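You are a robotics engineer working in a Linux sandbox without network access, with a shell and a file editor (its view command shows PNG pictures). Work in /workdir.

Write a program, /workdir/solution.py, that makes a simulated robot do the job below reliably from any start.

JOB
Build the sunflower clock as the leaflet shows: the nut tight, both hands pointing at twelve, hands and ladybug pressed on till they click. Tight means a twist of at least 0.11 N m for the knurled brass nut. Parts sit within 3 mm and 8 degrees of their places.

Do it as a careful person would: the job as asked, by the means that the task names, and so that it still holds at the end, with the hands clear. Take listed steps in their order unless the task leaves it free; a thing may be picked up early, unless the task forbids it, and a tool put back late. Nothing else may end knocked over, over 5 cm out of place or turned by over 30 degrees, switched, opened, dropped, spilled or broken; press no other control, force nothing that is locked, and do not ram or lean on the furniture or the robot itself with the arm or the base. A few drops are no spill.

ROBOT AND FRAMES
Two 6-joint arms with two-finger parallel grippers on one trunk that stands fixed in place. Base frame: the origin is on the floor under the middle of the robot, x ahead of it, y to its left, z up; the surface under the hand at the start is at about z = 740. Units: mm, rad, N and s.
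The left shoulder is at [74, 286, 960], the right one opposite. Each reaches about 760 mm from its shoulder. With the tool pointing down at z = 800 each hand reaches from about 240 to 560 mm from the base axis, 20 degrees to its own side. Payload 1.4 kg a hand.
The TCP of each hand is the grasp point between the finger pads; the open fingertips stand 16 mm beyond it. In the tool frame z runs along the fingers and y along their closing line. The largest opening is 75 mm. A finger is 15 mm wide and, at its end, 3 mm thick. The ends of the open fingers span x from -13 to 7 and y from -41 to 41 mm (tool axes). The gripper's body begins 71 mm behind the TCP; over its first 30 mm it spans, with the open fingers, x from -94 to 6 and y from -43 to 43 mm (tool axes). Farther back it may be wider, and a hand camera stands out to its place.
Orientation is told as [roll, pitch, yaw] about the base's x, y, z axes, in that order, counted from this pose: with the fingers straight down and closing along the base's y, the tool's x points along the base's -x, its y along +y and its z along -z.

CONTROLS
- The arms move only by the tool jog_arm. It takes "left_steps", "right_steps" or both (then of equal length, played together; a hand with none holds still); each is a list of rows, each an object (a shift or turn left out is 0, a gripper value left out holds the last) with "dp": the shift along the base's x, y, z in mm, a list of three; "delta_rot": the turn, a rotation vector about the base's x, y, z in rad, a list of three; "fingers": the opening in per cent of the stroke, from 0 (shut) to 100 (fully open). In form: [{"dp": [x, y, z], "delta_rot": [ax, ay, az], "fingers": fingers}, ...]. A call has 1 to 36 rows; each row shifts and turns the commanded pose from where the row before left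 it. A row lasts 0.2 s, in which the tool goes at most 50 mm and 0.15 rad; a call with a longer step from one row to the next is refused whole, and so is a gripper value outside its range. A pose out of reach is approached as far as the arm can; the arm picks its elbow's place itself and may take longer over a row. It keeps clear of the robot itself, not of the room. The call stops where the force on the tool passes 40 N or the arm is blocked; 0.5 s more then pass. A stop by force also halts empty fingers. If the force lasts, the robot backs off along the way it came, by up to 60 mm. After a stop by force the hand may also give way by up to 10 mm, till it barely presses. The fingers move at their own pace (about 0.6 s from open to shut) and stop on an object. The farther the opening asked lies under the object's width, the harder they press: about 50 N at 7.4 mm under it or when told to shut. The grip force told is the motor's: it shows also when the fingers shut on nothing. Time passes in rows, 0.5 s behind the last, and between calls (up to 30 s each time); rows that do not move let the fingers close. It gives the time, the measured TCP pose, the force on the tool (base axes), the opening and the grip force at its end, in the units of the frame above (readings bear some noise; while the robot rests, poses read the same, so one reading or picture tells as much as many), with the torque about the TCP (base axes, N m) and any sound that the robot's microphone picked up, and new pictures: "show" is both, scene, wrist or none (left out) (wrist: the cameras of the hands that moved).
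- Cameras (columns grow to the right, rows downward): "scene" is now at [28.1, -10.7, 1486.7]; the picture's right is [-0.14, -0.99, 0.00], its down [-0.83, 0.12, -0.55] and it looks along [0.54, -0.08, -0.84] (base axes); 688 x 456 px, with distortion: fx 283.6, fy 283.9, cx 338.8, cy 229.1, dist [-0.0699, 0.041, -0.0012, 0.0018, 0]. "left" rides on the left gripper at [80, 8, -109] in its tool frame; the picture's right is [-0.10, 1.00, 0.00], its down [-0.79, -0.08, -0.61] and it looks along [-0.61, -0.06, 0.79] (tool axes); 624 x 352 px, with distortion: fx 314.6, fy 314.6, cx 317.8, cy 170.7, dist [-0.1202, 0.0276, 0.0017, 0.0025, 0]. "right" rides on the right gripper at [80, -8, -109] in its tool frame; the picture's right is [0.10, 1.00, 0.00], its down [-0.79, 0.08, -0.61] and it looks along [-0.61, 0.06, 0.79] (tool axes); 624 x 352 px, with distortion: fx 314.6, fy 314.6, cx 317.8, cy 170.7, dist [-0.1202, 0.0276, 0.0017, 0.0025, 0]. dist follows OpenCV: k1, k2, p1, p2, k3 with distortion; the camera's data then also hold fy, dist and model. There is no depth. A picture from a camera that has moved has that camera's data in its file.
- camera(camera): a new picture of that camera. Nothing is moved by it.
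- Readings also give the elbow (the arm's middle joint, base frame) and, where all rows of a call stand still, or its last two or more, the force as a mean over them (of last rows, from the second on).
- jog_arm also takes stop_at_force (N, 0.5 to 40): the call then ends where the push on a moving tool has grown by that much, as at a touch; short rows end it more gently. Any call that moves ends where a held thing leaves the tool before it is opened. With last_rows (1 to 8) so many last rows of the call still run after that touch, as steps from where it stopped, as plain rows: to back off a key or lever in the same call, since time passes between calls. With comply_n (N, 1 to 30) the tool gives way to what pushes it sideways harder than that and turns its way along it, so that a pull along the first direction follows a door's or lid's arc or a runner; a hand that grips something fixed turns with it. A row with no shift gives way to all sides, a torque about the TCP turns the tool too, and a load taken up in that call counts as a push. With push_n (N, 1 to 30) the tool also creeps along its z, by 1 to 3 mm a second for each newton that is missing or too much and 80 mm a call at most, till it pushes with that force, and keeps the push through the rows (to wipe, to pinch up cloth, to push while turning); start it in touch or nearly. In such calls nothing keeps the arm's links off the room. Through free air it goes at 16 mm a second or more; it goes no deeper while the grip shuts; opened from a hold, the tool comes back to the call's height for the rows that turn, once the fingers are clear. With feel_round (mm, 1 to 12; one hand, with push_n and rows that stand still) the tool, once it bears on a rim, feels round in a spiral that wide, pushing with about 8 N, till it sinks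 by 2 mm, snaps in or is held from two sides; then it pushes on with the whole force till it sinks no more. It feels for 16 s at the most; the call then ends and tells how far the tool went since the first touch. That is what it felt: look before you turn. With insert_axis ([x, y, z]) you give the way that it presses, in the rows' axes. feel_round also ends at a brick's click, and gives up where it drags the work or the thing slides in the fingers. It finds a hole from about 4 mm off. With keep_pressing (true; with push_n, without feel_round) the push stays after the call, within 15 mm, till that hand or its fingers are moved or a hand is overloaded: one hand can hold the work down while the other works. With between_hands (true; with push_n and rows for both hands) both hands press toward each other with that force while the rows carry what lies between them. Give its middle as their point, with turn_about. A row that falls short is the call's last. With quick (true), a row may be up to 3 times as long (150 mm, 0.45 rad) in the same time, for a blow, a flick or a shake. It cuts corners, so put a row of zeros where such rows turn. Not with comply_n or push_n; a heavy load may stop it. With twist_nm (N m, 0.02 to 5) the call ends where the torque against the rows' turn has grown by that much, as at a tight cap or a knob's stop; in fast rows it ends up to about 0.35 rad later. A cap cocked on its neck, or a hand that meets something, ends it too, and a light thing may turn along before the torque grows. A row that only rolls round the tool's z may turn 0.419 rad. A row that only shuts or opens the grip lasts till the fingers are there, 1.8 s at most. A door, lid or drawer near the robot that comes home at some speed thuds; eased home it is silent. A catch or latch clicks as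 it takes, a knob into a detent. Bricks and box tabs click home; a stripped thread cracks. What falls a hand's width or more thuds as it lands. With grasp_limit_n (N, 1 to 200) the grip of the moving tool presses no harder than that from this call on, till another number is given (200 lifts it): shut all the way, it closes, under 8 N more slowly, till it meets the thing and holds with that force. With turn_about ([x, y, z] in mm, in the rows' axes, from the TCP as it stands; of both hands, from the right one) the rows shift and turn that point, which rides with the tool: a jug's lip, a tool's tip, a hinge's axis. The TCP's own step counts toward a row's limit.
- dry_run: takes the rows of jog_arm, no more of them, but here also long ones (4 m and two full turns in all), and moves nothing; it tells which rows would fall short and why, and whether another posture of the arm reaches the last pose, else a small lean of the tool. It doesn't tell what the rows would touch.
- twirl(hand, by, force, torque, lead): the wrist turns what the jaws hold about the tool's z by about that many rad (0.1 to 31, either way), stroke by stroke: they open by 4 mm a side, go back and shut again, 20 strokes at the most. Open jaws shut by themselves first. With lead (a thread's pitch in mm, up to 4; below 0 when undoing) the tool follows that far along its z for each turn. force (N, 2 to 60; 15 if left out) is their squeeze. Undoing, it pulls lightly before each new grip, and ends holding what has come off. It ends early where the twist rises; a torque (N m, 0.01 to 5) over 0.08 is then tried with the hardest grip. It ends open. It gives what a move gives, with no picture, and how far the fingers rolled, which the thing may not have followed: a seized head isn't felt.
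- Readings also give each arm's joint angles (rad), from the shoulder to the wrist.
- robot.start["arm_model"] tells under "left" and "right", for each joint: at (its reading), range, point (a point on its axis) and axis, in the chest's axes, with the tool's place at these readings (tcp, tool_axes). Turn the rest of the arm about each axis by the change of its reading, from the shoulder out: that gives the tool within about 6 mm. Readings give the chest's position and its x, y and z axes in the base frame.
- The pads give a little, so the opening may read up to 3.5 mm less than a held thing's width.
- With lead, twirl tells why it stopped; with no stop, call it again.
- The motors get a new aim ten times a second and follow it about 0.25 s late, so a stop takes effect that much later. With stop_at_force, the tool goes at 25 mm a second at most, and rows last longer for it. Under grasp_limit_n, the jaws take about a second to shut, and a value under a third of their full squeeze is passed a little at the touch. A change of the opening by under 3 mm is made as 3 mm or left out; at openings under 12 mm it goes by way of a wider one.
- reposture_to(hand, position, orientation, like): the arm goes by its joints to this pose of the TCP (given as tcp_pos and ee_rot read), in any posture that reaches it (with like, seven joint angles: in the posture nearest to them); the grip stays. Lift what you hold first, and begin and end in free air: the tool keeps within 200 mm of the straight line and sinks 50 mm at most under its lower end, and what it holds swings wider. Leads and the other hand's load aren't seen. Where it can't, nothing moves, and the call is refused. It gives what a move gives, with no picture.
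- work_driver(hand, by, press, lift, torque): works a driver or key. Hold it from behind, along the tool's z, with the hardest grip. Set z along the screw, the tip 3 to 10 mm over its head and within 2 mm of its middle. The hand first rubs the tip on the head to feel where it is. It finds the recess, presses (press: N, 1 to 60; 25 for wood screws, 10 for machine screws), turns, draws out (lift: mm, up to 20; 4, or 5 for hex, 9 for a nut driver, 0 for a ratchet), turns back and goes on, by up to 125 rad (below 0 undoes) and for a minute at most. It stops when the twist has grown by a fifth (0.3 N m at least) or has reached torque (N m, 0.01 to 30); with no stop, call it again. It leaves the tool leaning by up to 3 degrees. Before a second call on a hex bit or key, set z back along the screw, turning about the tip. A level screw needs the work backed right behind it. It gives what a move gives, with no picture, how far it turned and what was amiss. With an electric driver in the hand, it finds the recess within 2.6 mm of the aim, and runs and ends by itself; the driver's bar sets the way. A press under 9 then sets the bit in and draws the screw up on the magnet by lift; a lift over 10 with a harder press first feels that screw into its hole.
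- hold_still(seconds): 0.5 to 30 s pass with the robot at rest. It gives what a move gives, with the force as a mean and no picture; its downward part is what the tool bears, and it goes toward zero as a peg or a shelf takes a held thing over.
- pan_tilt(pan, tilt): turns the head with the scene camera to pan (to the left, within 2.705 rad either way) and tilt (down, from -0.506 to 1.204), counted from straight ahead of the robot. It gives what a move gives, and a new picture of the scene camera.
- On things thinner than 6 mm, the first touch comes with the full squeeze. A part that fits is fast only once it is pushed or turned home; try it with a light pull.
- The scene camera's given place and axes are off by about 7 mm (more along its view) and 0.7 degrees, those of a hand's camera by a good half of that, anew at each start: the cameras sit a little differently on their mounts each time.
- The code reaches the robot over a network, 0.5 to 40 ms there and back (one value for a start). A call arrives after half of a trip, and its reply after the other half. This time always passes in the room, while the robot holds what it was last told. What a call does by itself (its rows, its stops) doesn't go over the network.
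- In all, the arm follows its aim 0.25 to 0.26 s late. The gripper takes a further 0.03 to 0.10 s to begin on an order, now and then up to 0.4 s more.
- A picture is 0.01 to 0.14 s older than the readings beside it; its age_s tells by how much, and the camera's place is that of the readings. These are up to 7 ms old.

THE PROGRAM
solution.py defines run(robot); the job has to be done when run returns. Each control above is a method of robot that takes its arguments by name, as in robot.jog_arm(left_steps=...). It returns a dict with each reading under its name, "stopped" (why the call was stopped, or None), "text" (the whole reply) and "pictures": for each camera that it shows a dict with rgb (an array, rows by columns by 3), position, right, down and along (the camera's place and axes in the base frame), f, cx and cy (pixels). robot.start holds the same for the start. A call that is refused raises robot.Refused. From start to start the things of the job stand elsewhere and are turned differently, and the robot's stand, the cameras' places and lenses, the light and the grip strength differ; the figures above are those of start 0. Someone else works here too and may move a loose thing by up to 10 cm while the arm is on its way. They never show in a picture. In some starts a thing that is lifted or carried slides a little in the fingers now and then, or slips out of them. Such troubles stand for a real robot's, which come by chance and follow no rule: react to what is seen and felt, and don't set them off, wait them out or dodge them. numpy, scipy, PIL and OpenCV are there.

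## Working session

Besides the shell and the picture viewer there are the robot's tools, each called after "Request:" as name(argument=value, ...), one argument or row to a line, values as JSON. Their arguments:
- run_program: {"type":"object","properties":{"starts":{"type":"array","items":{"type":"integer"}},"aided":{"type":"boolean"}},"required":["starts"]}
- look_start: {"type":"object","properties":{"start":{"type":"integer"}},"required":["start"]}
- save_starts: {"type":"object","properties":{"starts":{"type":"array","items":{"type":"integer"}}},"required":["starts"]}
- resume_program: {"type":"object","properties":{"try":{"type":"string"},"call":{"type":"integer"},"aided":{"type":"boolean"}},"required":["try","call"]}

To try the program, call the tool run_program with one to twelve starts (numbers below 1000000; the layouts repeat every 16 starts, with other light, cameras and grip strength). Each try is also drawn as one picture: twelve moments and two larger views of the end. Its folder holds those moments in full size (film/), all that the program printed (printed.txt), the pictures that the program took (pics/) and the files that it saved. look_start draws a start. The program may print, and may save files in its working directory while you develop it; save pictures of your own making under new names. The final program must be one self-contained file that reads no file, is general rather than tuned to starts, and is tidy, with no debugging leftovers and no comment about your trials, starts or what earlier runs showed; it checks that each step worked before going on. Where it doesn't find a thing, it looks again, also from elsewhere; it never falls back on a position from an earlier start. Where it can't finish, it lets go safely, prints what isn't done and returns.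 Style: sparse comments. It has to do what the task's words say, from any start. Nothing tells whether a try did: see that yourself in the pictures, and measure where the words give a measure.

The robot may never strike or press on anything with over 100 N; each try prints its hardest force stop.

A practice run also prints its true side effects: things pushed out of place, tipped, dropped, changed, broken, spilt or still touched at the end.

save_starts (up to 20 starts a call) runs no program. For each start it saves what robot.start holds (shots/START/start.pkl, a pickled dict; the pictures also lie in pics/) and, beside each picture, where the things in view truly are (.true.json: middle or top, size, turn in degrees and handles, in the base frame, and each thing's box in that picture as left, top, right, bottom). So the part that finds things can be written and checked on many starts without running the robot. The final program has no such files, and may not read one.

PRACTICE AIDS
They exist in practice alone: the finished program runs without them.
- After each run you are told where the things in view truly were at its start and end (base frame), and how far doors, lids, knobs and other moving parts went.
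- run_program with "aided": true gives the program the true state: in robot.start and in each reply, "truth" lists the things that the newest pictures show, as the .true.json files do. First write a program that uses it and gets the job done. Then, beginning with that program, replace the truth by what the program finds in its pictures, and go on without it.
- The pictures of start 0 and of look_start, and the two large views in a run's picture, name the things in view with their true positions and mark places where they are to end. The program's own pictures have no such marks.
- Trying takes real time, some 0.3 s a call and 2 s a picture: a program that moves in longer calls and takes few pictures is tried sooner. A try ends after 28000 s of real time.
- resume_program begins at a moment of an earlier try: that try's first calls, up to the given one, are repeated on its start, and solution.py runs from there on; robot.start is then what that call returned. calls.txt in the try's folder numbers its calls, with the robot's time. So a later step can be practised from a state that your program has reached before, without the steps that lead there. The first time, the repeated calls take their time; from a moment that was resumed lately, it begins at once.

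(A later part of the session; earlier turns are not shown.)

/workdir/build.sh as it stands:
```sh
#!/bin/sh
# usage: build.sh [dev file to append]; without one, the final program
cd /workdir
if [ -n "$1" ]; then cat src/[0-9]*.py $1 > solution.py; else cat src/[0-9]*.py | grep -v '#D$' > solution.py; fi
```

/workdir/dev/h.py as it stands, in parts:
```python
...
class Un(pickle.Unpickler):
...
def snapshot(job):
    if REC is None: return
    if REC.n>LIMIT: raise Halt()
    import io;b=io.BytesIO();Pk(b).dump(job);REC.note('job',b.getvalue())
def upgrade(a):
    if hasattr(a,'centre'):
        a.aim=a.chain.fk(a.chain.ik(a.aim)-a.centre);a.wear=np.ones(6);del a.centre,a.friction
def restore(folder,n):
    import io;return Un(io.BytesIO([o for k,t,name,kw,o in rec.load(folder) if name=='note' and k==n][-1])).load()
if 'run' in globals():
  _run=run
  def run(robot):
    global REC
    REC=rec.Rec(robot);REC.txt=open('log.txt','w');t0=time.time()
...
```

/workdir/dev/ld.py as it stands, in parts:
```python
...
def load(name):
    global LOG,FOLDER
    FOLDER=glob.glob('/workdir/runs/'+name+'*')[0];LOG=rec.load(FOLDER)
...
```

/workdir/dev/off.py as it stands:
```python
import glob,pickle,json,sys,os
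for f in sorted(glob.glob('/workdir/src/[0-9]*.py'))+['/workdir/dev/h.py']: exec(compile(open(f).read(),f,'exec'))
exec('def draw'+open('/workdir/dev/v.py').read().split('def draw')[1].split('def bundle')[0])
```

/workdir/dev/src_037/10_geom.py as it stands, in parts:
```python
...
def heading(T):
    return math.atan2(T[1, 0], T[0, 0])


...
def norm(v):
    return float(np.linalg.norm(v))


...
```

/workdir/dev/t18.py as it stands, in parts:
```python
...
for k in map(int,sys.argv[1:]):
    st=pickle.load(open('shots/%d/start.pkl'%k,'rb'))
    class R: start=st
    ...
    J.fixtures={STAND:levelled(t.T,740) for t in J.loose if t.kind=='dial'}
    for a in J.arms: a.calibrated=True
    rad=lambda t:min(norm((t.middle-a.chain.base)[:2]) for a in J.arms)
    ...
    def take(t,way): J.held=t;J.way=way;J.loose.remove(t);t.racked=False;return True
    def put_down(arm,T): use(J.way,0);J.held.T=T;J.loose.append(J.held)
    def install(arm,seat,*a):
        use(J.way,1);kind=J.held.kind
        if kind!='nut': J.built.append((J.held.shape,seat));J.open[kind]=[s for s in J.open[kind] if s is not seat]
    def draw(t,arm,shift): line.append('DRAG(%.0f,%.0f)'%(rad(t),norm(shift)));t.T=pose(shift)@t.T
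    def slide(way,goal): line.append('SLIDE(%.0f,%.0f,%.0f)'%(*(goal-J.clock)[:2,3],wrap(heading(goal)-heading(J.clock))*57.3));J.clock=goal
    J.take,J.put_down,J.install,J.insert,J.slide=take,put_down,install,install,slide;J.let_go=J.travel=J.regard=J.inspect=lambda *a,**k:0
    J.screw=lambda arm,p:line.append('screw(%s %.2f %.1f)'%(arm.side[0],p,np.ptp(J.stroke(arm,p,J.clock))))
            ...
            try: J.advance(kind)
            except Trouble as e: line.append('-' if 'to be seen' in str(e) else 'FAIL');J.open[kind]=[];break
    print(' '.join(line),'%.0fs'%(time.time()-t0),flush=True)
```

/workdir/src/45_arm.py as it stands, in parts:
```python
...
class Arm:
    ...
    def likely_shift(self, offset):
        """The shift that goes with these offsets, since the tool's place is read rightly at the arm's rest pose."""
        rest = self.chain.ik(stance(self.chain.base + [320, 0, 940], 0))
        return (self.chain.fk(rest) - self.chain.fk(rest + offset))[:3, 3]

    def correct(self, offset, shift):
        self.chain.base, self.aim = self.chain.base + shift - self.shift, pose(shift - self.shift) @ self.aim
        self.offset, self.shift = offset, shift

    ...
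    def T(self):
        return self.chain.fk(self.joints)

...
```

```bash
cd /workdir && python - <<'EOF'
s=open('dev/h.py').read()
s=s.replace("def upgrade(a):\n","def upgrade(a):\n    a.__dict__.setdefault('shift',np.zeros(3))\n")
open('dev/h.py','w').write(s)
s=open('dev/t18.py').read()
a=s.index("    st=pickle.load");b=s.index("    for a in J.arms: a.calibrated=True")
s=s[:a]+'''    import io
    J=Un(io.BytesIO(open('/workdir/dev/snap%d.pkl'%k,'rb').read())).load();J.held=None
    if os.environ.get('SEED'):
        g=np.random.default_rng(int(os.environ['SEED'])*100+k);d=g.normal(0,4,2)
        for t in J.loose:
            if not t.racked: t.T[:2,3]+=d+g.normal(0,1,2)
        J.clock[:2,3]+=d
        for a in J.arms: a.offset=g.normal(0,[.012,.003,.012,.045,.04,.04]);a.correct(a.offset,a.likely_shift(a.offset))
    line=['%d L%d r=%.0f h=%.0f:'%(k,k%16,norm((J.clock[:3,3]-J.arms[0].chain.base)[:2]),heading(J.clock)*57.3)];t0=time.time()
'''+s[b:]
s=s.replace("J.let_go=J.travel=J.regard=J.inspect=lambda *a,**k:0","J.let_go=J.travel=J.regard=J.inspect=lambda *a,**k:0;J.ready=lambda a:True")
s=s.replace("J.held.T=T;J.loose.append(J.held)","J.held.T=T;J.loose.append(J.held);J.held=None")
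s=s.replace("if s is not seat]","if s is not seat]\n        J.held=None")
s=s.replace("line.append('-' if 'to be seen' in str(e) else 'FAIL')","line.append('FAIL(%s)'%e)")
open('dev/t54.py','w').write(s)
EOF
cat dev/t54.py; (timeout 550 python dev/t54.py 48 49 50 51 52 53 54 55 > /tmp/a.txt 2>&1 &  timeout 550 python dev/t54.py 56 57 58 59 60 61 62 63 > /tmp/b.txt 2>&1; wait); cat /tmp/a.txt /tmp/b.txt
```

```text
exec(open('/workdir/dev/off.py').read())
for k in map(int,sys.argv[1:]):
    import io
    J=Un(io.BytesIO(open('/workdir/dev/snap%d.pkl'%k,'rb').read())).load();J.held=None
    if os.environ.get('SEED'):
        g=np.random.default_rng(int(os.environ['SEED'])*100+k);d=g.normal(0,4,2)
        for t in J.loose:
            if not t.racked: t.T[:2,3]+=d+g.normal(0,1,2)
        J.clock[:2,3]+=d
        for a in J.arms: a.offset=g.normal(0,[.012,.003,.012,.045,.04,.04]);a.correct(a.offset,a.likely_shift(a.offset))
    line=['%d L%d r=%.0f h=%.0f:'%(k,k%16,norm((J.clock[:3,3]-J.arms[0].chain.base)[:2]),heading(J.clock)*57.3)];t0=time.time()
    for a in J.arms: a.calibrated=True
    rad=lambda t:min(norm((t.middle-a.chain.base)[:2]) for a in J.arms)
    def use(way,up):
        J.working=way[0]
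        for a in J.arms: a.parked=a is not way[0]
        line.append((way[0].side[0].upper() if up else way[0].side[0])+("%.0f"%(-100*way[1]) if way[1] else ''))
    def take(t,way): J.held=t;J.way=way;J.loose.remove(t);t.racked=False;return True
    def put_down(arm,T): use(J.way,0);J.held.T=T;J.loose.append(J.held);J.held=None
    def install(arm,seat,*a):
        use(J.way,1);kind=J.held.kind
        if kind!='nut': J.built.append((J.held.shape,seat));J.open[kind]=[s for s in J.open[kind] if s is not seat]
        J.held=None
    def draw(t,arm,shift): line.append('DRAG(%.0f,%.0f)'%(rad(t),norm(shift)));t.T=pose(shift)@t.T
    def slide(way,goal): line.append('SLIDE(%.0f,%.0f,%.0f)'%(*(goal-J.clock)[:2,3],wrap(heading(goal)-heading(J.clock))*57.3));J.clock=goal
    J.take,J.put_down,J.install,J.insert,J.slide=take,put_down,install,install,slide;J.let_go=J.travel=J.regard=J.inspect=lambda *a,**k:0;J.ready=lambda a:True
    J.screw=lambda arm,p:line.append('screw(%s %.2f %.1f)'%(arm.side[0],p,np.ptp(J.stroke(arm,p,J.clock))))
    for kind in SEATS:
        line.append('|')
        for it in range(40):
            if not J.open[kind]: break
            try: J.advance(kind)
            except Trouble as e: line.append('FAIL(%s)'%e);J.open[kind]=[];break
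    print(' '.join(line),'%.0fs'%(time.time()-t0),flush=True)
48 L0 r=409 h=1: | R | R r20 R l R l R20 | R R R20 R20 R35 L35 l20 R20 l63 R20 | R R | R-25 | R screw(r 0.00 4.1) | R | R | r20 R 17s
49 L1 r=385 h=0: | R | R R20 R20 r63 R | R R R L35 L35 l R l R l50 R20 | R R | r-25 R | R screw(r 0.00 4.2) | R | R | r R 13s
50 L2 r=453 h=0: | R | R20 L20 L20 l50 R35 | R R R35 L20 L L35 l R20 R63 | R R | R35 | R screw(r 0.00 4.2) | R | R | R 7s
51 L3 r=399 h=1: | R | R R20 R35 l35 R | R20 R20 R35 L35 l R r63 R l R l50 R20 | R R | r-25 R | R screw(r 0.00 4.1) | R | R | r R 15s
52 L4 r=447 h=2: | R | R R35 L L | L L L L L35 L35 l R r35 L50 | R R | R | R screw(r 0.00 4.1) | R | R | R 10s
53 L5 r=484 h=0: | R | R L L SLIDE(-40,-60,-23) R50 | L L L L35 L35 l R R35 l50 R | R R | R | R screw(r 0.00 4.1) | R | R | r63 R20 11s
54 L6 r=439 h=-10: | r35 R | R20 L35 L-25 r l75 R | R35 L20 L l R r75 R l R35 l75 R20 l75 R35 | R R | r50 R | R screw(r 0.00 4.1) | R | R | R20 19s
55 L7 r=440 h=-16: | R | R20 l R l R20 l R20 | L20 L35 l35 l20 R R R63 l75 R l50 R l92 R35 | R R | R | R screw(r 0.00 4.2) | R | R | r50 R 15s
56 L8 r=519 h=1: | R | l r50 R R L50 r r35 SLIDE(-60,-80,-52) r92 R | L35 L35 R50 r63 R20 l20 r63 R R35 l l50 L50 R35 | R R | R63 | R screw(r 0.00 4.1) | R | R | R 35s
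57 L9 r=509 h=162: | R20 | SLIDE(-80,-60,-23) R L20 l R l20 R20 | L L20 L20 l R l35 R l50 R l92 R20 l92 R20 | R R35 | r75 R | R screw(r 0.00 4.1) | R | R | R50 15s
58 L10 r=487 h=0: | r63 R | R L35 L35 SLIDE(-60,-40,-23) r75 R20 | L20 L20 L-25 l l20 R R l20 R l R20 l75 R20 | R R | r50 R | R screw(r 0.00 4.2) | R | R | r-25 R 17s
59 L11 r=529 h=-0: | R | R r SLIDE(-80,-100,-52) R35 l20 R l63 R | R20 R35 l50 l35 R R l20 l35 R R20 l35 R l92 R20 | R R | R35 | R screw(r 0.00 4.1) | R | R | r63 R 16s
60 L12 r=522 h=85: | R35 | R L L20 r SLIDE(-60,-100,0) l63 R20 | R R20 L20 L20 l R l R l R l-25 R20 | R R20 | R | R screw(r 0.00 4.1) | R | R | R 15s
61 L13 r=442 h=-1: | R | R50 L35 l35 R l R20 | R20 L35 L l R r63 R20 l R20 l63 R l50 R35 | R R | R | R screw(r 0.00 4.1) | R | R | R 13s
62 L14 r=467 h=-1: | R | R R R35 l63 R35 | R R L35 L35 l R R50 r63 R35 l R35 | R R | r50 R | R screw(r 0.00 4.1) | R20 | R20 | R 11s
63 L15 r=506 h=1: | R35 | R l63 R l20 R-25 SLIDE(-60,0,-52) l85 R35 | R R50 L35 L35 l R r75 R l R20 l R35 | R R20 | r92 R | R screw(r 0.00 4.1) | R | R | R 14s
```

```bash
cd /workdir && (for s in 1 2; do SEED=$s timeout 280 python dev/t54.py 48 49 50 51 52 53 54 55 56 57 58 59 60 61 62 63; done > /tmp/a.txt 2>&1 &  for s in 3 4 5 6 7 8; do SEED=$s timeout 280 python dev/t54.py 55 56 57 59 63; done > /tmp/b.txt 2>&1; wait); grep -c . /tmp/a.txt /tmp/b.txt; cat /tmp/a.txt /tmp/b.txt | grep -E "FAIL|Error|98|^56" | cut -c1-330
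```

```text
Still running in the background as job /tmp/bash_jobs.1000/449a657d27fc (pid 8949).
```

```bash
cat /tmp/bash_jobs.1000/449a657d27fc/stdout
```

```text
/tmp/a.txt:31
/tmp/b.txt:30
56 L8 r=528 h=1: | R | l R L35 l63 R r r35 SLIDE(-60,-80,-52) r98 R | L35 L35 l35 R r75 R R50 l L50 R35 l50 R35 | R R | R63 | R screw(r 0.00 4.1) | R | R | R 36s
56 L8 r=531 h=1: | R | l R l R L50 r r35 SLIDE(-60,-80,-52) r98 R35 | L35 L35 R50 r75 R l L50 r63 R20 R35 l50 R35 | R R | R63 | R screw(r 0.00 4.1) | R | R | R 38s
59 L11 r=531 h=-0: | R | R r SLIDE(-100,-60,-52) R35 l20 R l63 R | R20 R35 L35 L35 l R r75 R l35 R20 l98 R20 | R R20 | R50 | R screw(r 0.00 4.2) | R | R | r75 R 17s
63 L15 r=515 h=1: | R35 | R l20 R L63 SLIDE(-60,-20,-52) l75 R35 | R L35 L35 l R l R20 l R20 l R35 l50 R35 | R R20 | r98 R | R screw(r 0.00 4.2) | R | R | R 12s
56 L8 r=526 h=1: | R | l L35 R L50 r r35 SLIDE(-60,-80,-52) r98 R | L35 L35 R50 r75 R l20 L50 R l FAIL(the yellow petal can't be brought to its seat) | R R | R63 | R screw(r 0.00 4.1) | R | R | l20 R 39s
57 L9 r=515 h=162: | R20 | SLIDE(-80,-60,-23) R L l20 R20 l35 R | L L35 L-25 l35 R l50 R l63 R FAIL(the yellow petal can't be brought to its seat) | R R35 | r75 R | R screw(r 0.00 4.2) | R | R | r63 R35 17s
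59 L11 r=534 h=-0: | R | R r SLIDE(-100,-60,-52) R50 l35 R l63 R | R20 R35 L35 L35 l-25 R20 l35 R20 r75 R l98 R | R R | R35 | R screw(r 0.00 4.1) | R | R | r63 R 16s
56 L8 r=541 h=1: | r20 R35 | l R l R r SLIDE(-100,20,86) L50 FAIL(the orange petal can't be brought to its seat) | L L L L20 L-25 l L63 R35 r75 R | R R | r75 L | R screw(r 0.00 4.1) | R | R | r50 R 21s
57 L9 r=514 h=162: | R20 | SLIDE(-80,-60,-23) R L20 l R l20 R20 | L20 L L20 l R20 l35 R l50 R l98 R l92 R20 | R R35 | r75 R | R screw(r 0.00 4.2) | R | R | r63 R35 12s
59 L11 r=563 h=-0: | R35 | R20 r r50 SLIDE(-140,-60,86) R50 L35 l63 L35 | L20 L20 R R35 l R l35 R20 l63 R20 l98 R20 | R l R | R50 | R screw(r 0.00 4.2) | R | R | r85 R 28s
56 L8 r=518 h=1: | R | l r50 R R L50 r r SLIDE(-60,-80,-52) r92 R | L35 L35 l20 R r63 R l R l L50 FAIL(the yellow petal can't be brought to its seat) | R R20 | R63 | R screw(r 0.00 4.2) | R | R | R 38s
57 L9 r=522 h=162: | R35 | L l R SLIDE(-80,-60,-23) R l20 R20 | L L20 L20 L35 l50 R l35 R20 l98 R l98 R20 | R20 R35 | r75 R35 | R screw(r 0.00 4.2) | R | R | r63 R35 27s
59 L11 r=543 h=-0: | R35 | R r SLIDE(-80,-120,-52) R50 l35 R l63 R | R20 R35 l R l-25 l35 R R20 l35 R l63 R l98 R35 | R R | r50 R | R screw(r 0.00 4.1) | R | R | r75 R 16s
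56 L8 r=529 h=1: | R | l R l R L50 r SLIDE(-60,-40,-52) l98 r63 R | L L20 L20 r63 R r75 R L35 l l50 R50 R50 | R R20 | R63 | R screw(r 0.00 4.1) | R | R | r35 R 28s
59 L11 r=542 h=-0: | R35 | R r SLIDE(-80,-120,-52) R50 l35 R l63 R | R20 R35 l R l20 R l R l35 R l63 R20 l98 R35 | R R | R35 | R screw(r 0.00 4.2) | R | R | r75 R 14s
56 L8 r=535 h=1: | R | l R l R L63 r r35 SLIDE(-60,-80,-52) r98 R | L35 L35 R50 r75 R l35 l l l50 L50 R35 R50 R50 | R R20 | R63 | R screw(r 0.00 4.2) | R | R | l20 R 31s
57 L9 r=527 h=162: | R35 | r SLIDE(-100,-80,-23) R L l l35 R R35 | L L35 L-25 l35 l50 R R35 l63 R35 FAIL(the yellow petal can't be brought to its seat) | R R35 | r75 R | R screw(r 0.00 4.2) | R | R | r63 R20 21s
63 L15 r=517 h=1: | R35 | R l20 R l63 R-25 r SLIDE(-60,-60,-52) l85 R35 | R R50 r75 R20 l R R50 l l63 R R35 l R35 | R R20 | r98 R | R screw(r 0.00 4.1) | R | R | R 22s
56 L8 r=511 h=1: | R | L-25 l R L50 r SLIDE(-60,-40,-52) l98 r63 R | R35 L20 L20 L-25 L-25 l35 l R35 R50 r63 R20 | R R20 | R63 | R screw(r 0.00 4.1) | R | R | R 17s
57 L9 r=517 h=162: | R20 | SLIDE(-80,-60,-23) R l20 R l20 R20 l35 R | L35 L L-25 l35 R l50 R l63 R FAIL(the yellow petal can't be brought to its seat) | R R35 | R75 | R screw(r 0.00 4.2) | R | R | R50 14s
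59 L11 r=563 h=-0: | R35 | R20 r SLIDE(-100,-60,-52) R50 l FAIL(the orange petal can't be brought to its seat) | L35 L35 FAIL(the yellow petal can't be brought to its seat) | R R20 | r50 R | R screw(r 0.00 4.1) | R | R | r75 R 18s
63 L15 r=517 h=1: | R50 | R l63 R l85 R-25 SLIDE(-60,-20,-52) l20 R20 | R R50 r75 R L35 l R l R l R20 l R35 | R R20 | r98 R50 | R screw(r 0.00 4.1) | R | R | R 25s
```

```bash
cd /workdir && ./build.sh dev/h.py && python -c "import ast;ast.parse(open('solution.py').read())" && ls dev/limit.txt dev/resume.txt
```

```text
ls: cannot access 'dev/limit.txt': No such file or directory
ls: cannot access 'dev/resume.txt': No such file or directory
```

Request:
run_program(
  starts=[66,68],
  aided=true,
)

```text
start 66: the program ran to its end; ended at 911 s after 417 calls; force stops 0; side effects: none; picture: runs/040_start66/film.png
truly, at the start (base frame, mm): green clock back middle [411.0, -100.0, 758.0], turned -90.0 degrees; black clock movement middle [450.0, -322.0, 772.0], turned 133.0 degrees; orange petal middle [396.0, 95.0, 747.0], turned -165.0 degrees; yellow petal middle [345.0, 33.0, 747.0], turned -175.0 degrees; yellow petal middle [322.0, 400.0, 747.0], turned -15.0 degrees; orange petal middle [344.0, 320.0, 747.0], turned 114.0 degrees; yellow petal middle [267.0, 311.0, 747.0], turned 62.0 degrees; yellow petal middle [290.0, 108.0, 747.0], turned -149.0 degrees; orange petal middle [590.0, 83.0, 747.0], turned -88.0 degrees; yellow petal middle [581.0, -240.0, 747.0], turned -54.0 degrees; yellow petal middle [409.0, 197.0, 747.0], turned -95.0 degrees; orange petal middle [447.0, 24.0, 747.0], turned -175.0 degrees; yellow petal middle [575.0, 223.0, 747.0], turned -44.0 degrees; yellow petal middle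 [631.0, -63.0, 747.0], turned 101.0 degrees; brown clock dial middle [589.0, -478.0, 771.0], turned -101.0 degrees; green leaf middle [290.0, -297.0, 747.0], turned -107.0 degrees
truly, at the end (base frame, mm): green clock back middle [410.0, -100.0, 758.0], turned -90.0 degrees; black clock movement middle [459.0, -101.0, 780.0], turned -90.0 degrees; orange petal middle [370.0, -100.0, 763.0], turned 179.0 degrees; yellow petal middle [414.0, -178.0, 763.0], turned -120.0 degrees; yellow petal middle [415.0, -23.0, 763.0], turned 120.0 degrees; orange petal middle [459.0, -11.0, 763.0], turned 90.0 degrees; yellow petal middle [503.0, -178.0, 763.0], turned -60.0 degrees; yellow petal middle [504.0, -23.0, 763.0], turned 60.0 degrees; orange petal middle [548.0, -101.0, 763.0], turned -1.0 degrees; yellow petal middle [537.0, -56.0, 763.0], turned 30.0 degrees; yellow petal middle [382.0, -55.0, 763.0], turned 149.0 degrees; orange petal middle [459.0, -190.0, 763.0], turned -90.0 degrees; yellow petal middle [381.0, -144.0, 763.0], turned -150.0 degrees; yellow petal middle [536.0, -146.0, 763.0], turned -30.0 degrees; brown clock dial middle [603.0, -364.0, 752.0], turned -99.0 degrees; green leaf middle [313.0, -143.0, 762.0], turned -90.0 degrees
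Not done: dial, nut, hour hand, minute hand, ladybug (the dial doesn't get done).
real 1555 s, 417 calls

start 68: the program ran to its end; ended at 1884 s after 1397 calls; force stops 0; side effects: none; picture: runs/040_start68/film.png
truly, at the start (base frame, mm): green clock back middle [377.0, -47.0, 758.0], turned -88.0 degrees; black clock movement middle [440.0, -216.0, 772.0], turned -123.0 degrees; orange petal middle [254.0, 196.0, 747.0], turned -89.0 degrees; yellow petal middle [380.0, 326.0, 747.0], turned 63.0 degrees; yellow petal middle [483.0, 350.0, 747.0], turned -170.0 degrees; orange petal middle [287.0, 393.0, 747.0], turned -110.0 degrees; yellow petal middle [312.0, 303.0, 747.0], turned 101.0 degrees; yellow petal middle [324.0, 495.0, 747.0], turned 34.0 degrees; orange petal middle [389.0, 104.0, 747.0], turned 30.0 degrees; yellow petal middle [658.0, 288.0, 747.0], turned 22.0 degrees; yellow petal middle [558.0, 475.0, 747.0], turned 78.0 degrees; orange petal middle [509.0, 241.0, 747.0], turned -131.0 degrees; yellow petal middle [364.0, 215.0, 747.0], turned 22.0 degrees; yellow petal middle [561.0, 154.0, 747.0], turned 20.0 degrees; brown clock dial middle [521.0, -382.0, 771.0], turned -91.0 degrees; green leaf middle [266.0, -247.0, 747.0], turned 80.0 degrees
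truly, at the end (base frame, mm): green clock back middle [367.0, -67.0, 758.0], turned -78.0 degrees; black clock movement middle [415.0, -57.0, 780.0], turned -79.0 degrees; orange petal middle [433.0, -144.0, 763.0], turned -78.0 degrees; yellow petal middle [331.0, -29.0, 763.0], turned 162.0 degrees; yellow petal middle [481.0, 3.0, 763.0], turned 42.0 degrees; orange petal middle [396.0, 30.0, 763.0], turned 102.0 degrees; yellow petal middle [355.0, 9.0, 763.0], turned 132.0 degrees; yellow petal middle [349.0, -116.0, 763.0], turned -139.0 degrees; orange petal middle [502.0, -38.0, 763.0], turned 12.0 degrees; yellow petal middle [499.0, -84.0, 763.0], turned -18.0 degrees; yellow petal middle [387.0, -141.0, 763.0], turned -108.0 degrees; orange petal middle [328.0, -75.0, 763.0], turned -169.0 degrees; yellow petal middle [443.0, 28.0, 763.0], turned 72.0 degrees; yellow petal middle [474.0, -123.0, 763.0], turned -48.0 degrees; brown clock dial middle [415.0, -57.0, 778.0], turned -77.0 degrees; green leaf middle [283.0, -129.0, 762.0], turned -78.0 degrees
real 5169 s, 1397 calls
```

```bash
cd /workdir; cat dev/lg.sh; grep -E "PLAN|TROUBLE|SLIDE|ASIDE|HUNT|SLID" $(find runs/040_start66 -name log.txt) | cut -c1-170; echo; grep -E "PLAN|TROUBLE|SLIDE|ASIDE|HUNT|SLID" $(find runs/040_start68 -name log.txt) | cut -c1-170
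```

```text
#!/bin/sh
# lg.sh folder first last [pattern]
awk -v a=${2:-0} -v b=${3:-9999} '{n=substr($1,2)+0} n>=a&&n<=b' /workdir/runs/$1*/log.txt | grep -E "${4:-.}" | cut -c1-${W:-170} | sed 's/  */ /g'
[9] PLAN movement [ 440.9 -321.5] ('right', 0.0, 1.57) seat [0. 0.] via None
[24] PLAN orange petal [463.9  26.4] ('right', -0.2, 3.14) seat [  0. -68.] via None
[39] PLAN orange petal [416.2 104. ] ('left', -0.2, 3.14) seat [-0. 68.] via None
[44] PLAN orange petal [416.2 104. ] ('left', -0.2, 3.14) seat [-68.  -0.] via None
[59] PLAN orange petal [343.9 303.9] ('left', -0.2, 3.14) seat [-0. 68.] via None
[75] PLAN orange petal [586.4 103.9] ('left', -0.5, 1.57) seat [68.  0.] via [371.6 110.6]
[83] PLAN orange petal [371.2 113. ] ('right', -0.35, 1.57) seat [68.  0.] via None
[100] PLAN yellow petal [358.9  33.9] ('right', 0.0, 3.14) seat [-34.  -58.9] via None
[114] PLAN yellow petal [304.5 122.7] ('right', 0.0, 1.57) seat [34.  58.9] via None
[128] PLAN yellow petal [ 561.4 -228.6] ('right', -0.35, 0) seat [58.9 34. ] via None
[142] PLAN yellow petal [409.1 223.6] ('left', -0.2, 3.14) seat [-58.9  34. ] via None
[174] PLAN yellow petal [296.4 411.4] ('left', 0.0, 1.57) seat [-34.   58.9] via None
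[189] PLAN yellow petal [253.5 292.2] ('left', 0.0, 0) seat [ 34.  -58.9] via [308.8  40. ]
[197] PLAN yellow petal [308.2  41.5] ('right', 0.0, 0) seat [ 34.  -58.9] via None
[219] PLAN yellow petal [630.2 -77.8] ('right', -0.63, -1.57) seat [ 58.9 -34. ] via [319.4  21.6]
[228] PLAN yellow petal [323.2  19.3] ('right', -0.2, 0) seat [ 58.9 -34. ] via None
[243] PLAN yellow petal [558.9 241.4] ('left', -0.35, 1.57) seat [-58.9 -34. ] via None
[259] PLAN leaf [ 355.1 -279.9] ('right', 0.0, 0) seat [-145.   19.] via None
[303] PLAN leaf [ 294.9 -275. ] ('right', 0.0, 0) seat [-145.  -19.] via None
[320] PLAN dial [ 579.6 -477.8] ('right', -0.35, 5.76) seat [0. 0.] via None
[322] PLAN dial [ 579.6 -477.8] ('right', -0.35, 5.76) seat [0. 0.] via None
[323] PLAN dial [ 589.3 -478.1] ('right', -0.5, 0.0) seat [0. 0.] via [350. 100.]
[328] TROUBLE the right arm was stopped: stopped in row 8 (right hand): the held thing left the tool; the commanded pose is now the measured one
[333] PLAN dial [ 575.8 -358.2] ('right', 0.0, 4.19) seat [0. 0.] via [350. 100.]
[335] PLAN dial [ 575.8 -358.2] ('right', 0.0, 4.19) seat [0. 0.] via [350. 100.]
[336] TROUBLE the dial isn't where it was
[341] PLAN dial [ 579.8 -358.2] ('right', -0.35, 0.0) seat [0. 0.] via None
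[343] PLAN dial [ 579.8 -358.2] ('right', -0.35, 0.0) seat [0. 0.] via None
[344] PLAN dial [ 600.2 -365.8] None seat [0. 0.] via None
[344] SLIDE [-0.   0.   0.4  0.  -0.4 -0.1] []
[352] PLAN dial [ 600.2 -365.8] None seat [0. 0.] via None
[352] SLIDE [ 0.  -0.  -0.3 -0.2 -0.2  0. ] []
[356] TROUBLE the fingers don't get down to their place
[361] PLAN dial [ 579.8 -354.2] ('right', 0.0, 4.19) seat [0. 0.] via [350. 100.]
[363] PLAN dial [ 579.8 -354.2] ('right', 0.0, 4.19) seat [0. 0.] via [350. 100.]
[364] TROUBLE the dial isn't where it was
[373] HUNT dial [ 579.8 -354.2  755. ] 1
[374] HUNT dial [ 579.8 -354.2  755. ] 0
[374] PLAN dial [ 593.5 -354.7] ('right', 0.25, 4.19) seat [0. 0.] via [350. 100.]
[376] PLAN dial [ 593.5 -354.7] ('right', 0.25, 4.19) seat [0. 0.] via [350. 100.]
[377] TROUBLE the dial isn't where it was
[386] HUNT dial [ 593.7 -354.5  755. ] 1
[387] HUNT dial [ 593.7 -354.5  755. ] 0
[387] PLAN dial [ 594.7 -354.5] ('right', 0.25, 4.19) seat [0. 0.] via [350. 100.]
[389] PLAN dial [ 594.7 -354.5] ('right', 0.25, 4.19) seat [0. 0.] via [350. 100.]
[390] TROUBLE the dial isn't where it was
[399] HUNT dial [ 594.9 -354.3  755. ] 1
[400] HUNT dial [ 594.9 -354.3  755. ] 0
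[400] PLAN dial [ 594.6 -354.3] ('right', 0.25, 4.19) seat [0. 0.] via [350. 100.]
[402] PLAN dial [ 594.6 -354.3] ('right', 0.25, 4.19) seat [0. 0.] via [350. 100.]
[403] TROUBLE the dial isn't where it was
[412] HUNT dial [ 594.8 -354.2  755. ] 1
[413] HUNT dial [ 594.8 -354.2  755. ] 0

[9] PLAN movement [ 440.  -212.3] ('right', 0.0, 0.0) seat [0. 0.] via None
[27] PLAN orange petal [368.   95.7] ('right', 0.0, -1.57) seat [68.  0.] via None
[43] PLAN orange petal [248.  218.2] ('right', -0.35, 3.14) seat [  0. -68.] via None
[57] PLAN orange petal [520.5 260.7] ('left', 0.0, 3.14) seat [-68.  -0.] via None
[62] PLAN orange petal [520.5 260.7] ('left', 0.0, 3.14) seat [-68.  -0.] via None
[77] PLAN orange petal [285.5 415.7] ('left', 0.0, 3.14) seat [-0. 68.] via None
[95] PLAN yellow petal [302.8 483.4] ('left', 0.0, 0) seat [-58.9 -34. ] via None
[109] PLAN yellow petal [349.2 215.6] ('left', 0.0, 0) seat [34.  58.9] via None
[124] PLAN yellow petal [313.3 282.6] ('left', 0.0, 3.14) seat [-34.   58.9] via None
[139] PLAN yellow petal [503.1 353.8] ('left', 0.0, 3.14) seat [58.9 34. ] via None
[153] PLAN yellow petal [368.9 308.9] ('left', 0.0, 3.14) seat [-58.9  34. ] via None
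[170] PLAN yellow petal [552.  452.7] ('left', 0.0, 3.14) seat [-34.  -58.9] via None
[170] ASIDE leaf
[179] PLAN yellow petal [552.  452.7] ('left', 0.0, 3.14) seat [-34.  -58.9] via None
[196] PLAN yellow petal [537.5 145.6] ('left', -0.5, 0) seat [ 34.  -58.9] via None
[214] PLAN yellow petal [640.5 283.2] ('left', -0.5, 0) seat [ 58.9 -34. ] via None
[214] ASIDE ladybug
[223] PLAN yellow petal [640.5 283.2] ('left', -0.5, 0) seat [ 58.9 -34. ] via None
[229]    SLID 1.7 px
[246] PLAN leaf [ 262.1 -276. ] ('right', 0.0, 0) seat [-145.   19.] via None
[249] TROUBLE the leaf isn't under the fingers
[254] PLAN leaf [329.3  91.8] ('left', 0.0, 3.14) seat [-145.   19.] via None
[269] PLAN leaf [ 344.3 -260.7] ('right', 0.0, 3.14) seat [-145.  -19.] via None
[293] PLAN dial [ 515.8 -382.2] ('right', 0.0, 1.05) seat [0. 0.] via None
[295] PLAN dial [ 515.8 -382.2] ('right', 0.0, 1.05) seat [0. 0.] via None
[300]    SLID 2.7 px
[313] PLAN nut [ 273.5 -360.5] ('right', 0.0, 1.05) seat [0. 0.] via None
[405] PLAN hour hand [ 312.5 -350.9] ('right', 0.0, 0) seat [0. 0.] via None
[431] PLAN minute hand [ 356.2 -345.5] ('right', 0.0, 0) seat [0. 0.] via None
[455] PLAN ladybug [ 301.3 -184.7] ('right', 0.0, 0) seat [-172.    0.] via None
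[456] PLAN ladybug [ 311.6 -182.3] ('right', 0.0, 0) seat [-172.    0.] via None
[669] TROUBLE the ladybug doesn't go into its seat
[677] PLAN ladybug [ 330.8 -181.1] ('right', 0.0, 0) seat [-172.    0.] via None
[914] TROUBLE the ladybug doesn't go into its seat
[922] PLAN ladybug [289.1  37.1] ('right', 0.0, 0) seat [-172.    0.] via None
[923] PLAN ladybug [289.8  36.6] ('right', 0.0, 0) seat [-172.    0.] via None
[1157] TROUBLE the ladybug doesn't go into its seat
[1162]    SLID 1.7 px
[1165] PLAN ladybug [ 328.8 -180.7] ('right', 0.0, 0) seat [-172.    0.] via None
[1170]    SLID 2.2 px
```

View /workdir/runs/040_start68/film.png

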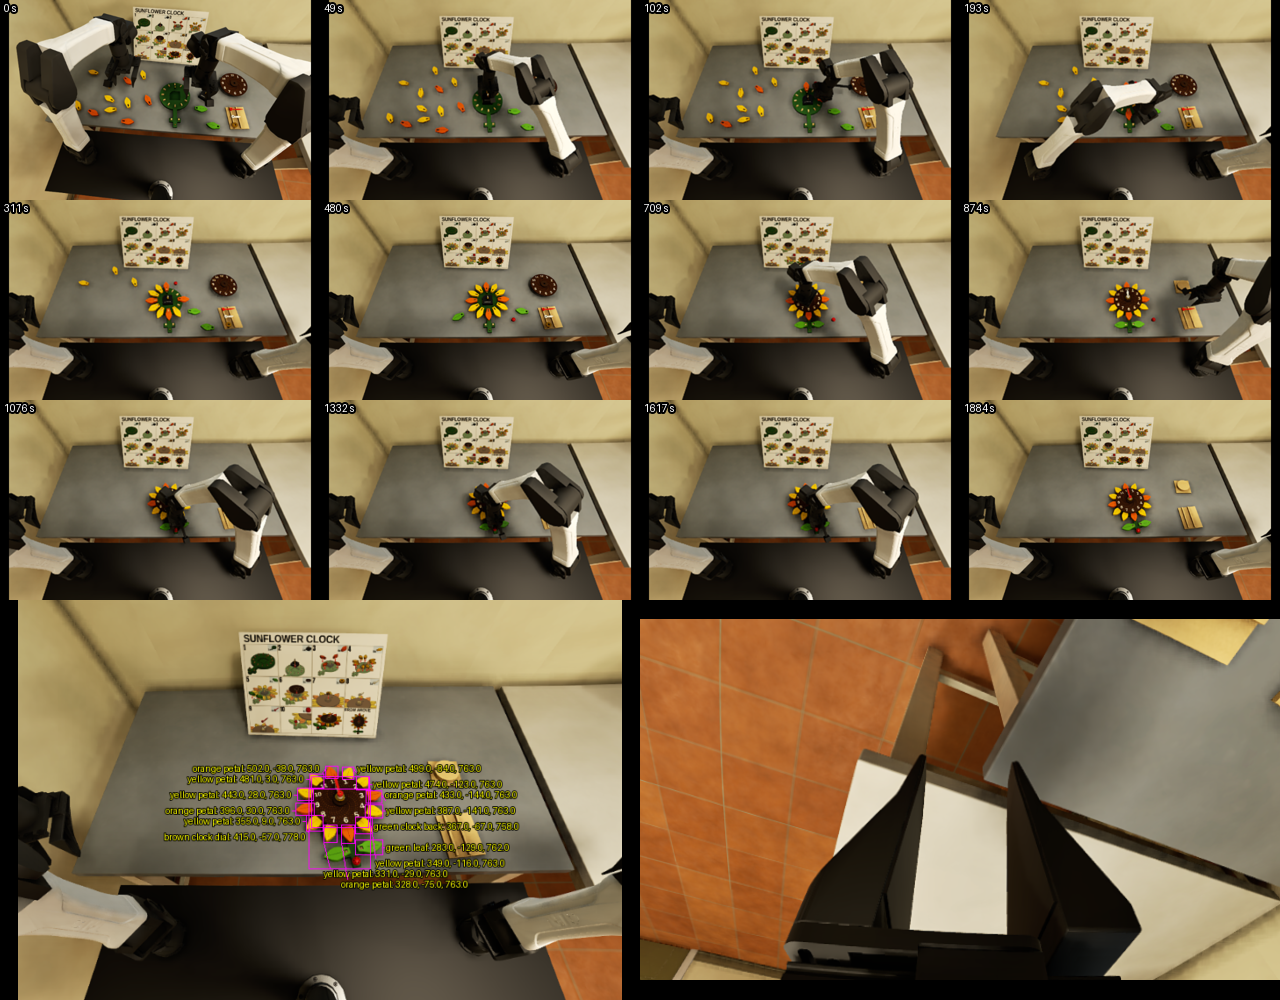

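```bash
cd /workdir && W=190 dev/lg.sh 040_start68 455 560 | head -120
```

```text
[455] clock 0.80 381 [ 0.3 0.5 -0.5 0.3 0.1 0.3]
[455] settled minute hand 0.87 114 [ 0. 0.4 0.1 -0.2 -0.3 -0.3]
[455] PLAN ladybug [ 301.3 -184.7] ('right', 0.0, 0) seat [-172. 0.] via None
[456] ladybug 0.05 2 [-1.2 -1.9 0. -0. -0. 0.4]
[456] ladybug 0.73 41 [-0. 1.9 0. 0. -0. 1.3]
[456] ladybug 0.70 40 [ 0. 0. 0. 0. -0. -0.5]
[456] PLAN ladybug [ 311.6 -182.3] ('right', 0.0, 0) seat [-172. 0.] via None
[457] ladybug 0.79 41 [-2. 0.8 -0. 0. -0. 4.1]
[457] ladybug 0.66 35 [-0.9 -1.6 0. -0. 0. 4.8]
[457] ladybug 0.78 40 [ 0.1 0.1 -0. 0. -0. -1.8]
[458] ladybug 0.80 37 [-0.4 0.4 -0. 0. -0. -1.7]
[459] miss [-0.5 -0.4 -0.3 -0.1 0.1 -0.1]
[460] ladybug 0.45 14 [ 1. -0. 0. -0. 0. -0.]
[461] clock 0.60 170 [ 0.7 1.8 -0.9 -0. 0.1 0.1]
[461] ladybug 0.77 24 [ 0.2 -0.1 -0.2 -0. 0. 0.2]
[461] ladybug 0.77 24 [ 0.4 -0. -0.7 -0. 1.2 0.4]
[461] ladybug 0.81 24 [-0. -0.1 -0.1 0. -1.1 0.1]
[461] ladybug 0.67 25 [-0. 0.1 0. 0. 0.6 0.1]
[461] over [-1.2 -2.2 29.1 -0.1 -0.1 0.1]
[462] clock 0.61 148 [-0.1 0.4 0.6 0.3 -0.1 0.2]
[462] ladybug 0.62 19 [ 0.1 -0.1 -0.1 -0. -0. 0.1]
[462] ladybug 0.68 21 [ 0.3 -0.1 -0.5 -0. 0.6 0.6]
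[462] ladybug 0.59 18 [-0. -0.1 -0.1 0. -1.8 0. ]
[462] ladybug 0.53 20 [-0. 0.1 -0. 0. 0.2 0. ]
[462] hover [ 0. 0.3 13.8 -0.1 -0.1 -0.3]
[467] aimed [0. 0.] [-0.2 0.6 7. -0.2 -0.1 -0. ]
[470] landed None [-0.8 0.4 5.7] [-1.2 -0.3 0.5 -0.3 -0.1 -0.1] [-1.4, -0.4, 4.5] 
[471] press 12 [0.8, 0.9, 11.1] [ 0.2 -0.3 -0.4]
[472] press 17 [0.7, 0.2, 10.5] [ 0.2 -0.3 -0.4]
[473] press 23 [0.8, 0.9, 10.6] [ 0.2 -0.3 -0.4]
[474] press 30 [0.7, 0.3, 10.1] [ 0.2 -0.3 -0.4]
[477] clock 0.46 107 [-0.4 -0.3 0.3 -0.1 0.3 0.1]
[477] ladybug 0.55 17 [ 0.1 -0.1 -0.1 -0. -0.1 0.1]
[477] ladybug 0.52 16 [ 0.5 -0. -0.6 -0. -1.5 1.1]
[477] ladybug 0.55 16 [-0.2 0. -0.2 0. -0.1 0. ]
[477] ladybug 0.50 19 [-0.2 0.1 0. -0. 0.4 0.4]
[477] hover [-1. -0.3 -0.1 -0.2 -0.3 0. ]
[484] aimed [0.5 0. ] [-2.1 -3.8 -0.2 -1. -0.3 -0.3]
[486] landed None [-2.2 -3.5 -0.1] [-2. -3.7 -0.3 -0.9 -0.4 -0.3] [0.9, 1.4, 3.4] 
[487] press 12 [-0.7, 1.2, 10.5] [ 0.6 0.1 -0.9]
[488] press 17 [0.9, 2.2, 10.7] [ 0.8 0.1 -0.9]
[489] press 23 [0.9, 1.6, 11.0] [ 0.8 0.1 -0.9]
[490] press 30 [1.0, 1.5, 10.5] [ 0.8 0.1 -0.9]
[493] clock 0.55 125 [-1.5 -3.8 -0.1 -0.1 0.2 1.8]
[493] ladybug 0.42 13 [ 0.1 -0. -0. -0. -0. 0.1]
[493] ladybug 0.45 14 [ 0.3 -0. -0.4 -0. 0.1 0.1]
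[493] ladybug 0.47 14 [-0.1 -0. -0.1 0. -1.1 0. ]
[493] ladybug 0.42 16 [-0.1 0.1 -0. -0. 0.3 0.1]
[493] hover [-1.2 -0.9 0. -2.1 -0.4 -1.9]
[499] aimed [0.5 0. ] [-2.3 -4. 0.2 -2.2 -0. -0. ]
[501] landed None [-2.2 -4. 0.2] [-1.9 -4.3 -0.1 -2.2 -0. -0.1] [0.3, 2.1, 3.3] 
[502] press 12 [-0.1, 2.1, 10.6] [ 0.8 0.4 -1.5]
[503] press 17 [0.6, 1.7, 11.9] [ 1. 0.4 -1.7]
[504] press 23 [0.7, 2.5, 11.9] [ 1. 0.3 -1.7]
[505] press 30 [-0.6, 1.9, 12.1] [ 1. 0.3 -1.7]
[508] clock 0.53 118 [-0.7 -0.6 -0.8 0.1 0.5 1.3]
[508] ladybug 0.52 16 [ 0.1 0. -0.1 -0. -0.1 -0.1]
[508] ladybug 0.52 16 [ 0.7 0.1 -1. -0. -1.7 -0.5]
[508] ladybug 0.53 16 [-0.2 0.2 -0.2 -0. -0.9 -0.1]
[508] ladybug 0.43 14 [-0.1 0. -0.1 -0. -0.5 -0.2]
[508] hover [-1.2 -0.3 -1.2 -1.4 -0.5 -1.5]
[515] aimed [0.5 0. ] [-3.6 -5.1 -1. -1. -0.1 -0. ]
[517] landed None [-3.6 -5.2 -1.2] [-3.5 -5.3 -1.7 -1. -0.2 -0.1] [1.9, 2.4, 5.0] 
[518] press 12 [2.1, 1.7, 10.5] [ 1.2 -0.3 -0.6]
[519] press 17 [1.3, 0.5, 15.4] [ 1.3 -0.2 -0.8]
[520] press 23 [2.3, 1.2, 13.3] [ 1.5 -0.1 -0.7]
[521] press 30 [1.7, 1.6, 13.9] [ 1.5 -0.1 -0.8]
[524] clock 0.57 125 [-1.9 -1.3 -0.2 -0.1 -0.1 1.7]
[524] ladybug 0.51 16 [ 0.1 -0.1 -0. -0. -0. 0.2]
[524] ladybug 0.55 17 [ 0.5 -0. -0.7 -0. -0.1 0.5]
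[524] ladybug 0.50 15 [-0.1 -0. -0.2 0. -0.9 0.1]
[524] ladybug 0.47 18 [-0.1 0. -0. -0. 0.3 0.1]
[524] hover [-1.4 -0.6 -0.3 -1.1 -0.1 -1.7]
[531] aimed [0.5 0. ] [-3.6 -4.5 -0.5 -1.9 0.6 -0.3]
[533] landed None [-3.5 -4.5 -0.4] [-3.6 -4.5 -0.7 -2.1 0.8 -0.2] [0.7, 0.8, 3.9] 
[534] press 12 [1.4, 0.3, 13.3] [ 1.1 0.3 -1.2]
[535] press 17 [0.1, 0.2, 15.2] [ 1.3 0.4 -1.5]
[536] press 23 [0.6, 0.3, 15.7] [ 1.4 0.5 -1.5]
[537] press 30 [1.1, 0.6, 15.5] [ 1.4 0.5 -1.5]
[540] clock 0.60 134 [-3. -1. -0.8 -0.4 -0.3 1.3]
[540] ladybug 0.62 19 [ 0.2 0. -0.1 0. -0. 0.1]
[540] ladybug 0.62 19 [ 0.8 0.1 -1.2 0. 0.1 0.9]
[540] ladybug 0.67 20 [-0.1 0. -0.2 0. -0.5 -0. ]
[540] ladybug 0.52 19 [ 0. 0. -0. 0. 0.4 0.1]
[540] hover [-14.2 2.7 29.4 -0.3 4.7 -0.4]
[542] aimed [0.5 0. ] [ 0.7 -0.7 7.3 -2.1 1.3 0.3]
[544] landed 7.5 [ 0.9 -0.3 6.8] [ 1.1 -0.6 6.6 -2.1 1.2 0.3] [-0.5, -0.1, 3.0] 
[546] clock 0.61 151 [ 0.5 0.7 0.9 0.4 -0.3 0.1]
[546] ladybug 0.65 20 [ 0.2 -0. -0.1 0. -0.1 -0. ]
[546] ladybug 0.65 20 [ 1. 0. -1.4 0. -0.7 0.6]
[546] ladybug 0.66 20 [-0.1 0. -0.2 0. -0.5 0. ]
[546] ladybug 0.51 19 [ 0.2 0. -0.1 0. -0.7 0. ]
[546] hover [-0.8 -1. 13.2 -0.5 0. 0.1]
[549] aimed [-0.2 -0.2] [-0.6 -0.3 6.9 -0.3 0.2 0.1]
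[552] landed None [-1.3 0.1 5.1] [-2.1 -0.8 0.9 -0.3 0.5 -0.1] [0.4, 0.3, 4.2] 
[553] press 12 [-1.1, -0.2, 10.7] [ 0.3 -0.5 -0.5]
[554] press 17 [0.2, 0.0, 13.1] [ 0.2 -0.4 -0.7]
[555] press 23 [-0.8, 0.3, 13.2] [ 0.2 -0.4 -0.7]
[556] press 30 [0.7, -0.5, 13.7] [ 0.2 -0.4 -0.7]
[559] clock 0.46 105 [ 0.3 -0.1 0.5 0.2 0.3 0.1]
[559] ladybug 0.55 17 [ 0.2 -0. -0.2 -0. -0.1 0.1]
[559] ladybug 0.65 20 [ 0.9 -0. -1.1 -0. -1.3 -0.5]
[559] ladybug 0.42 13 [ 0. -0. -0.1 0. -0.6 -0.1]
[559] ladybug 0.51 19 [ 0. 0. -0. 0. -0.1 -0. ]
[559] hover [-1.9 -0.8 -0.2 -0.5 0. -0. ]
```

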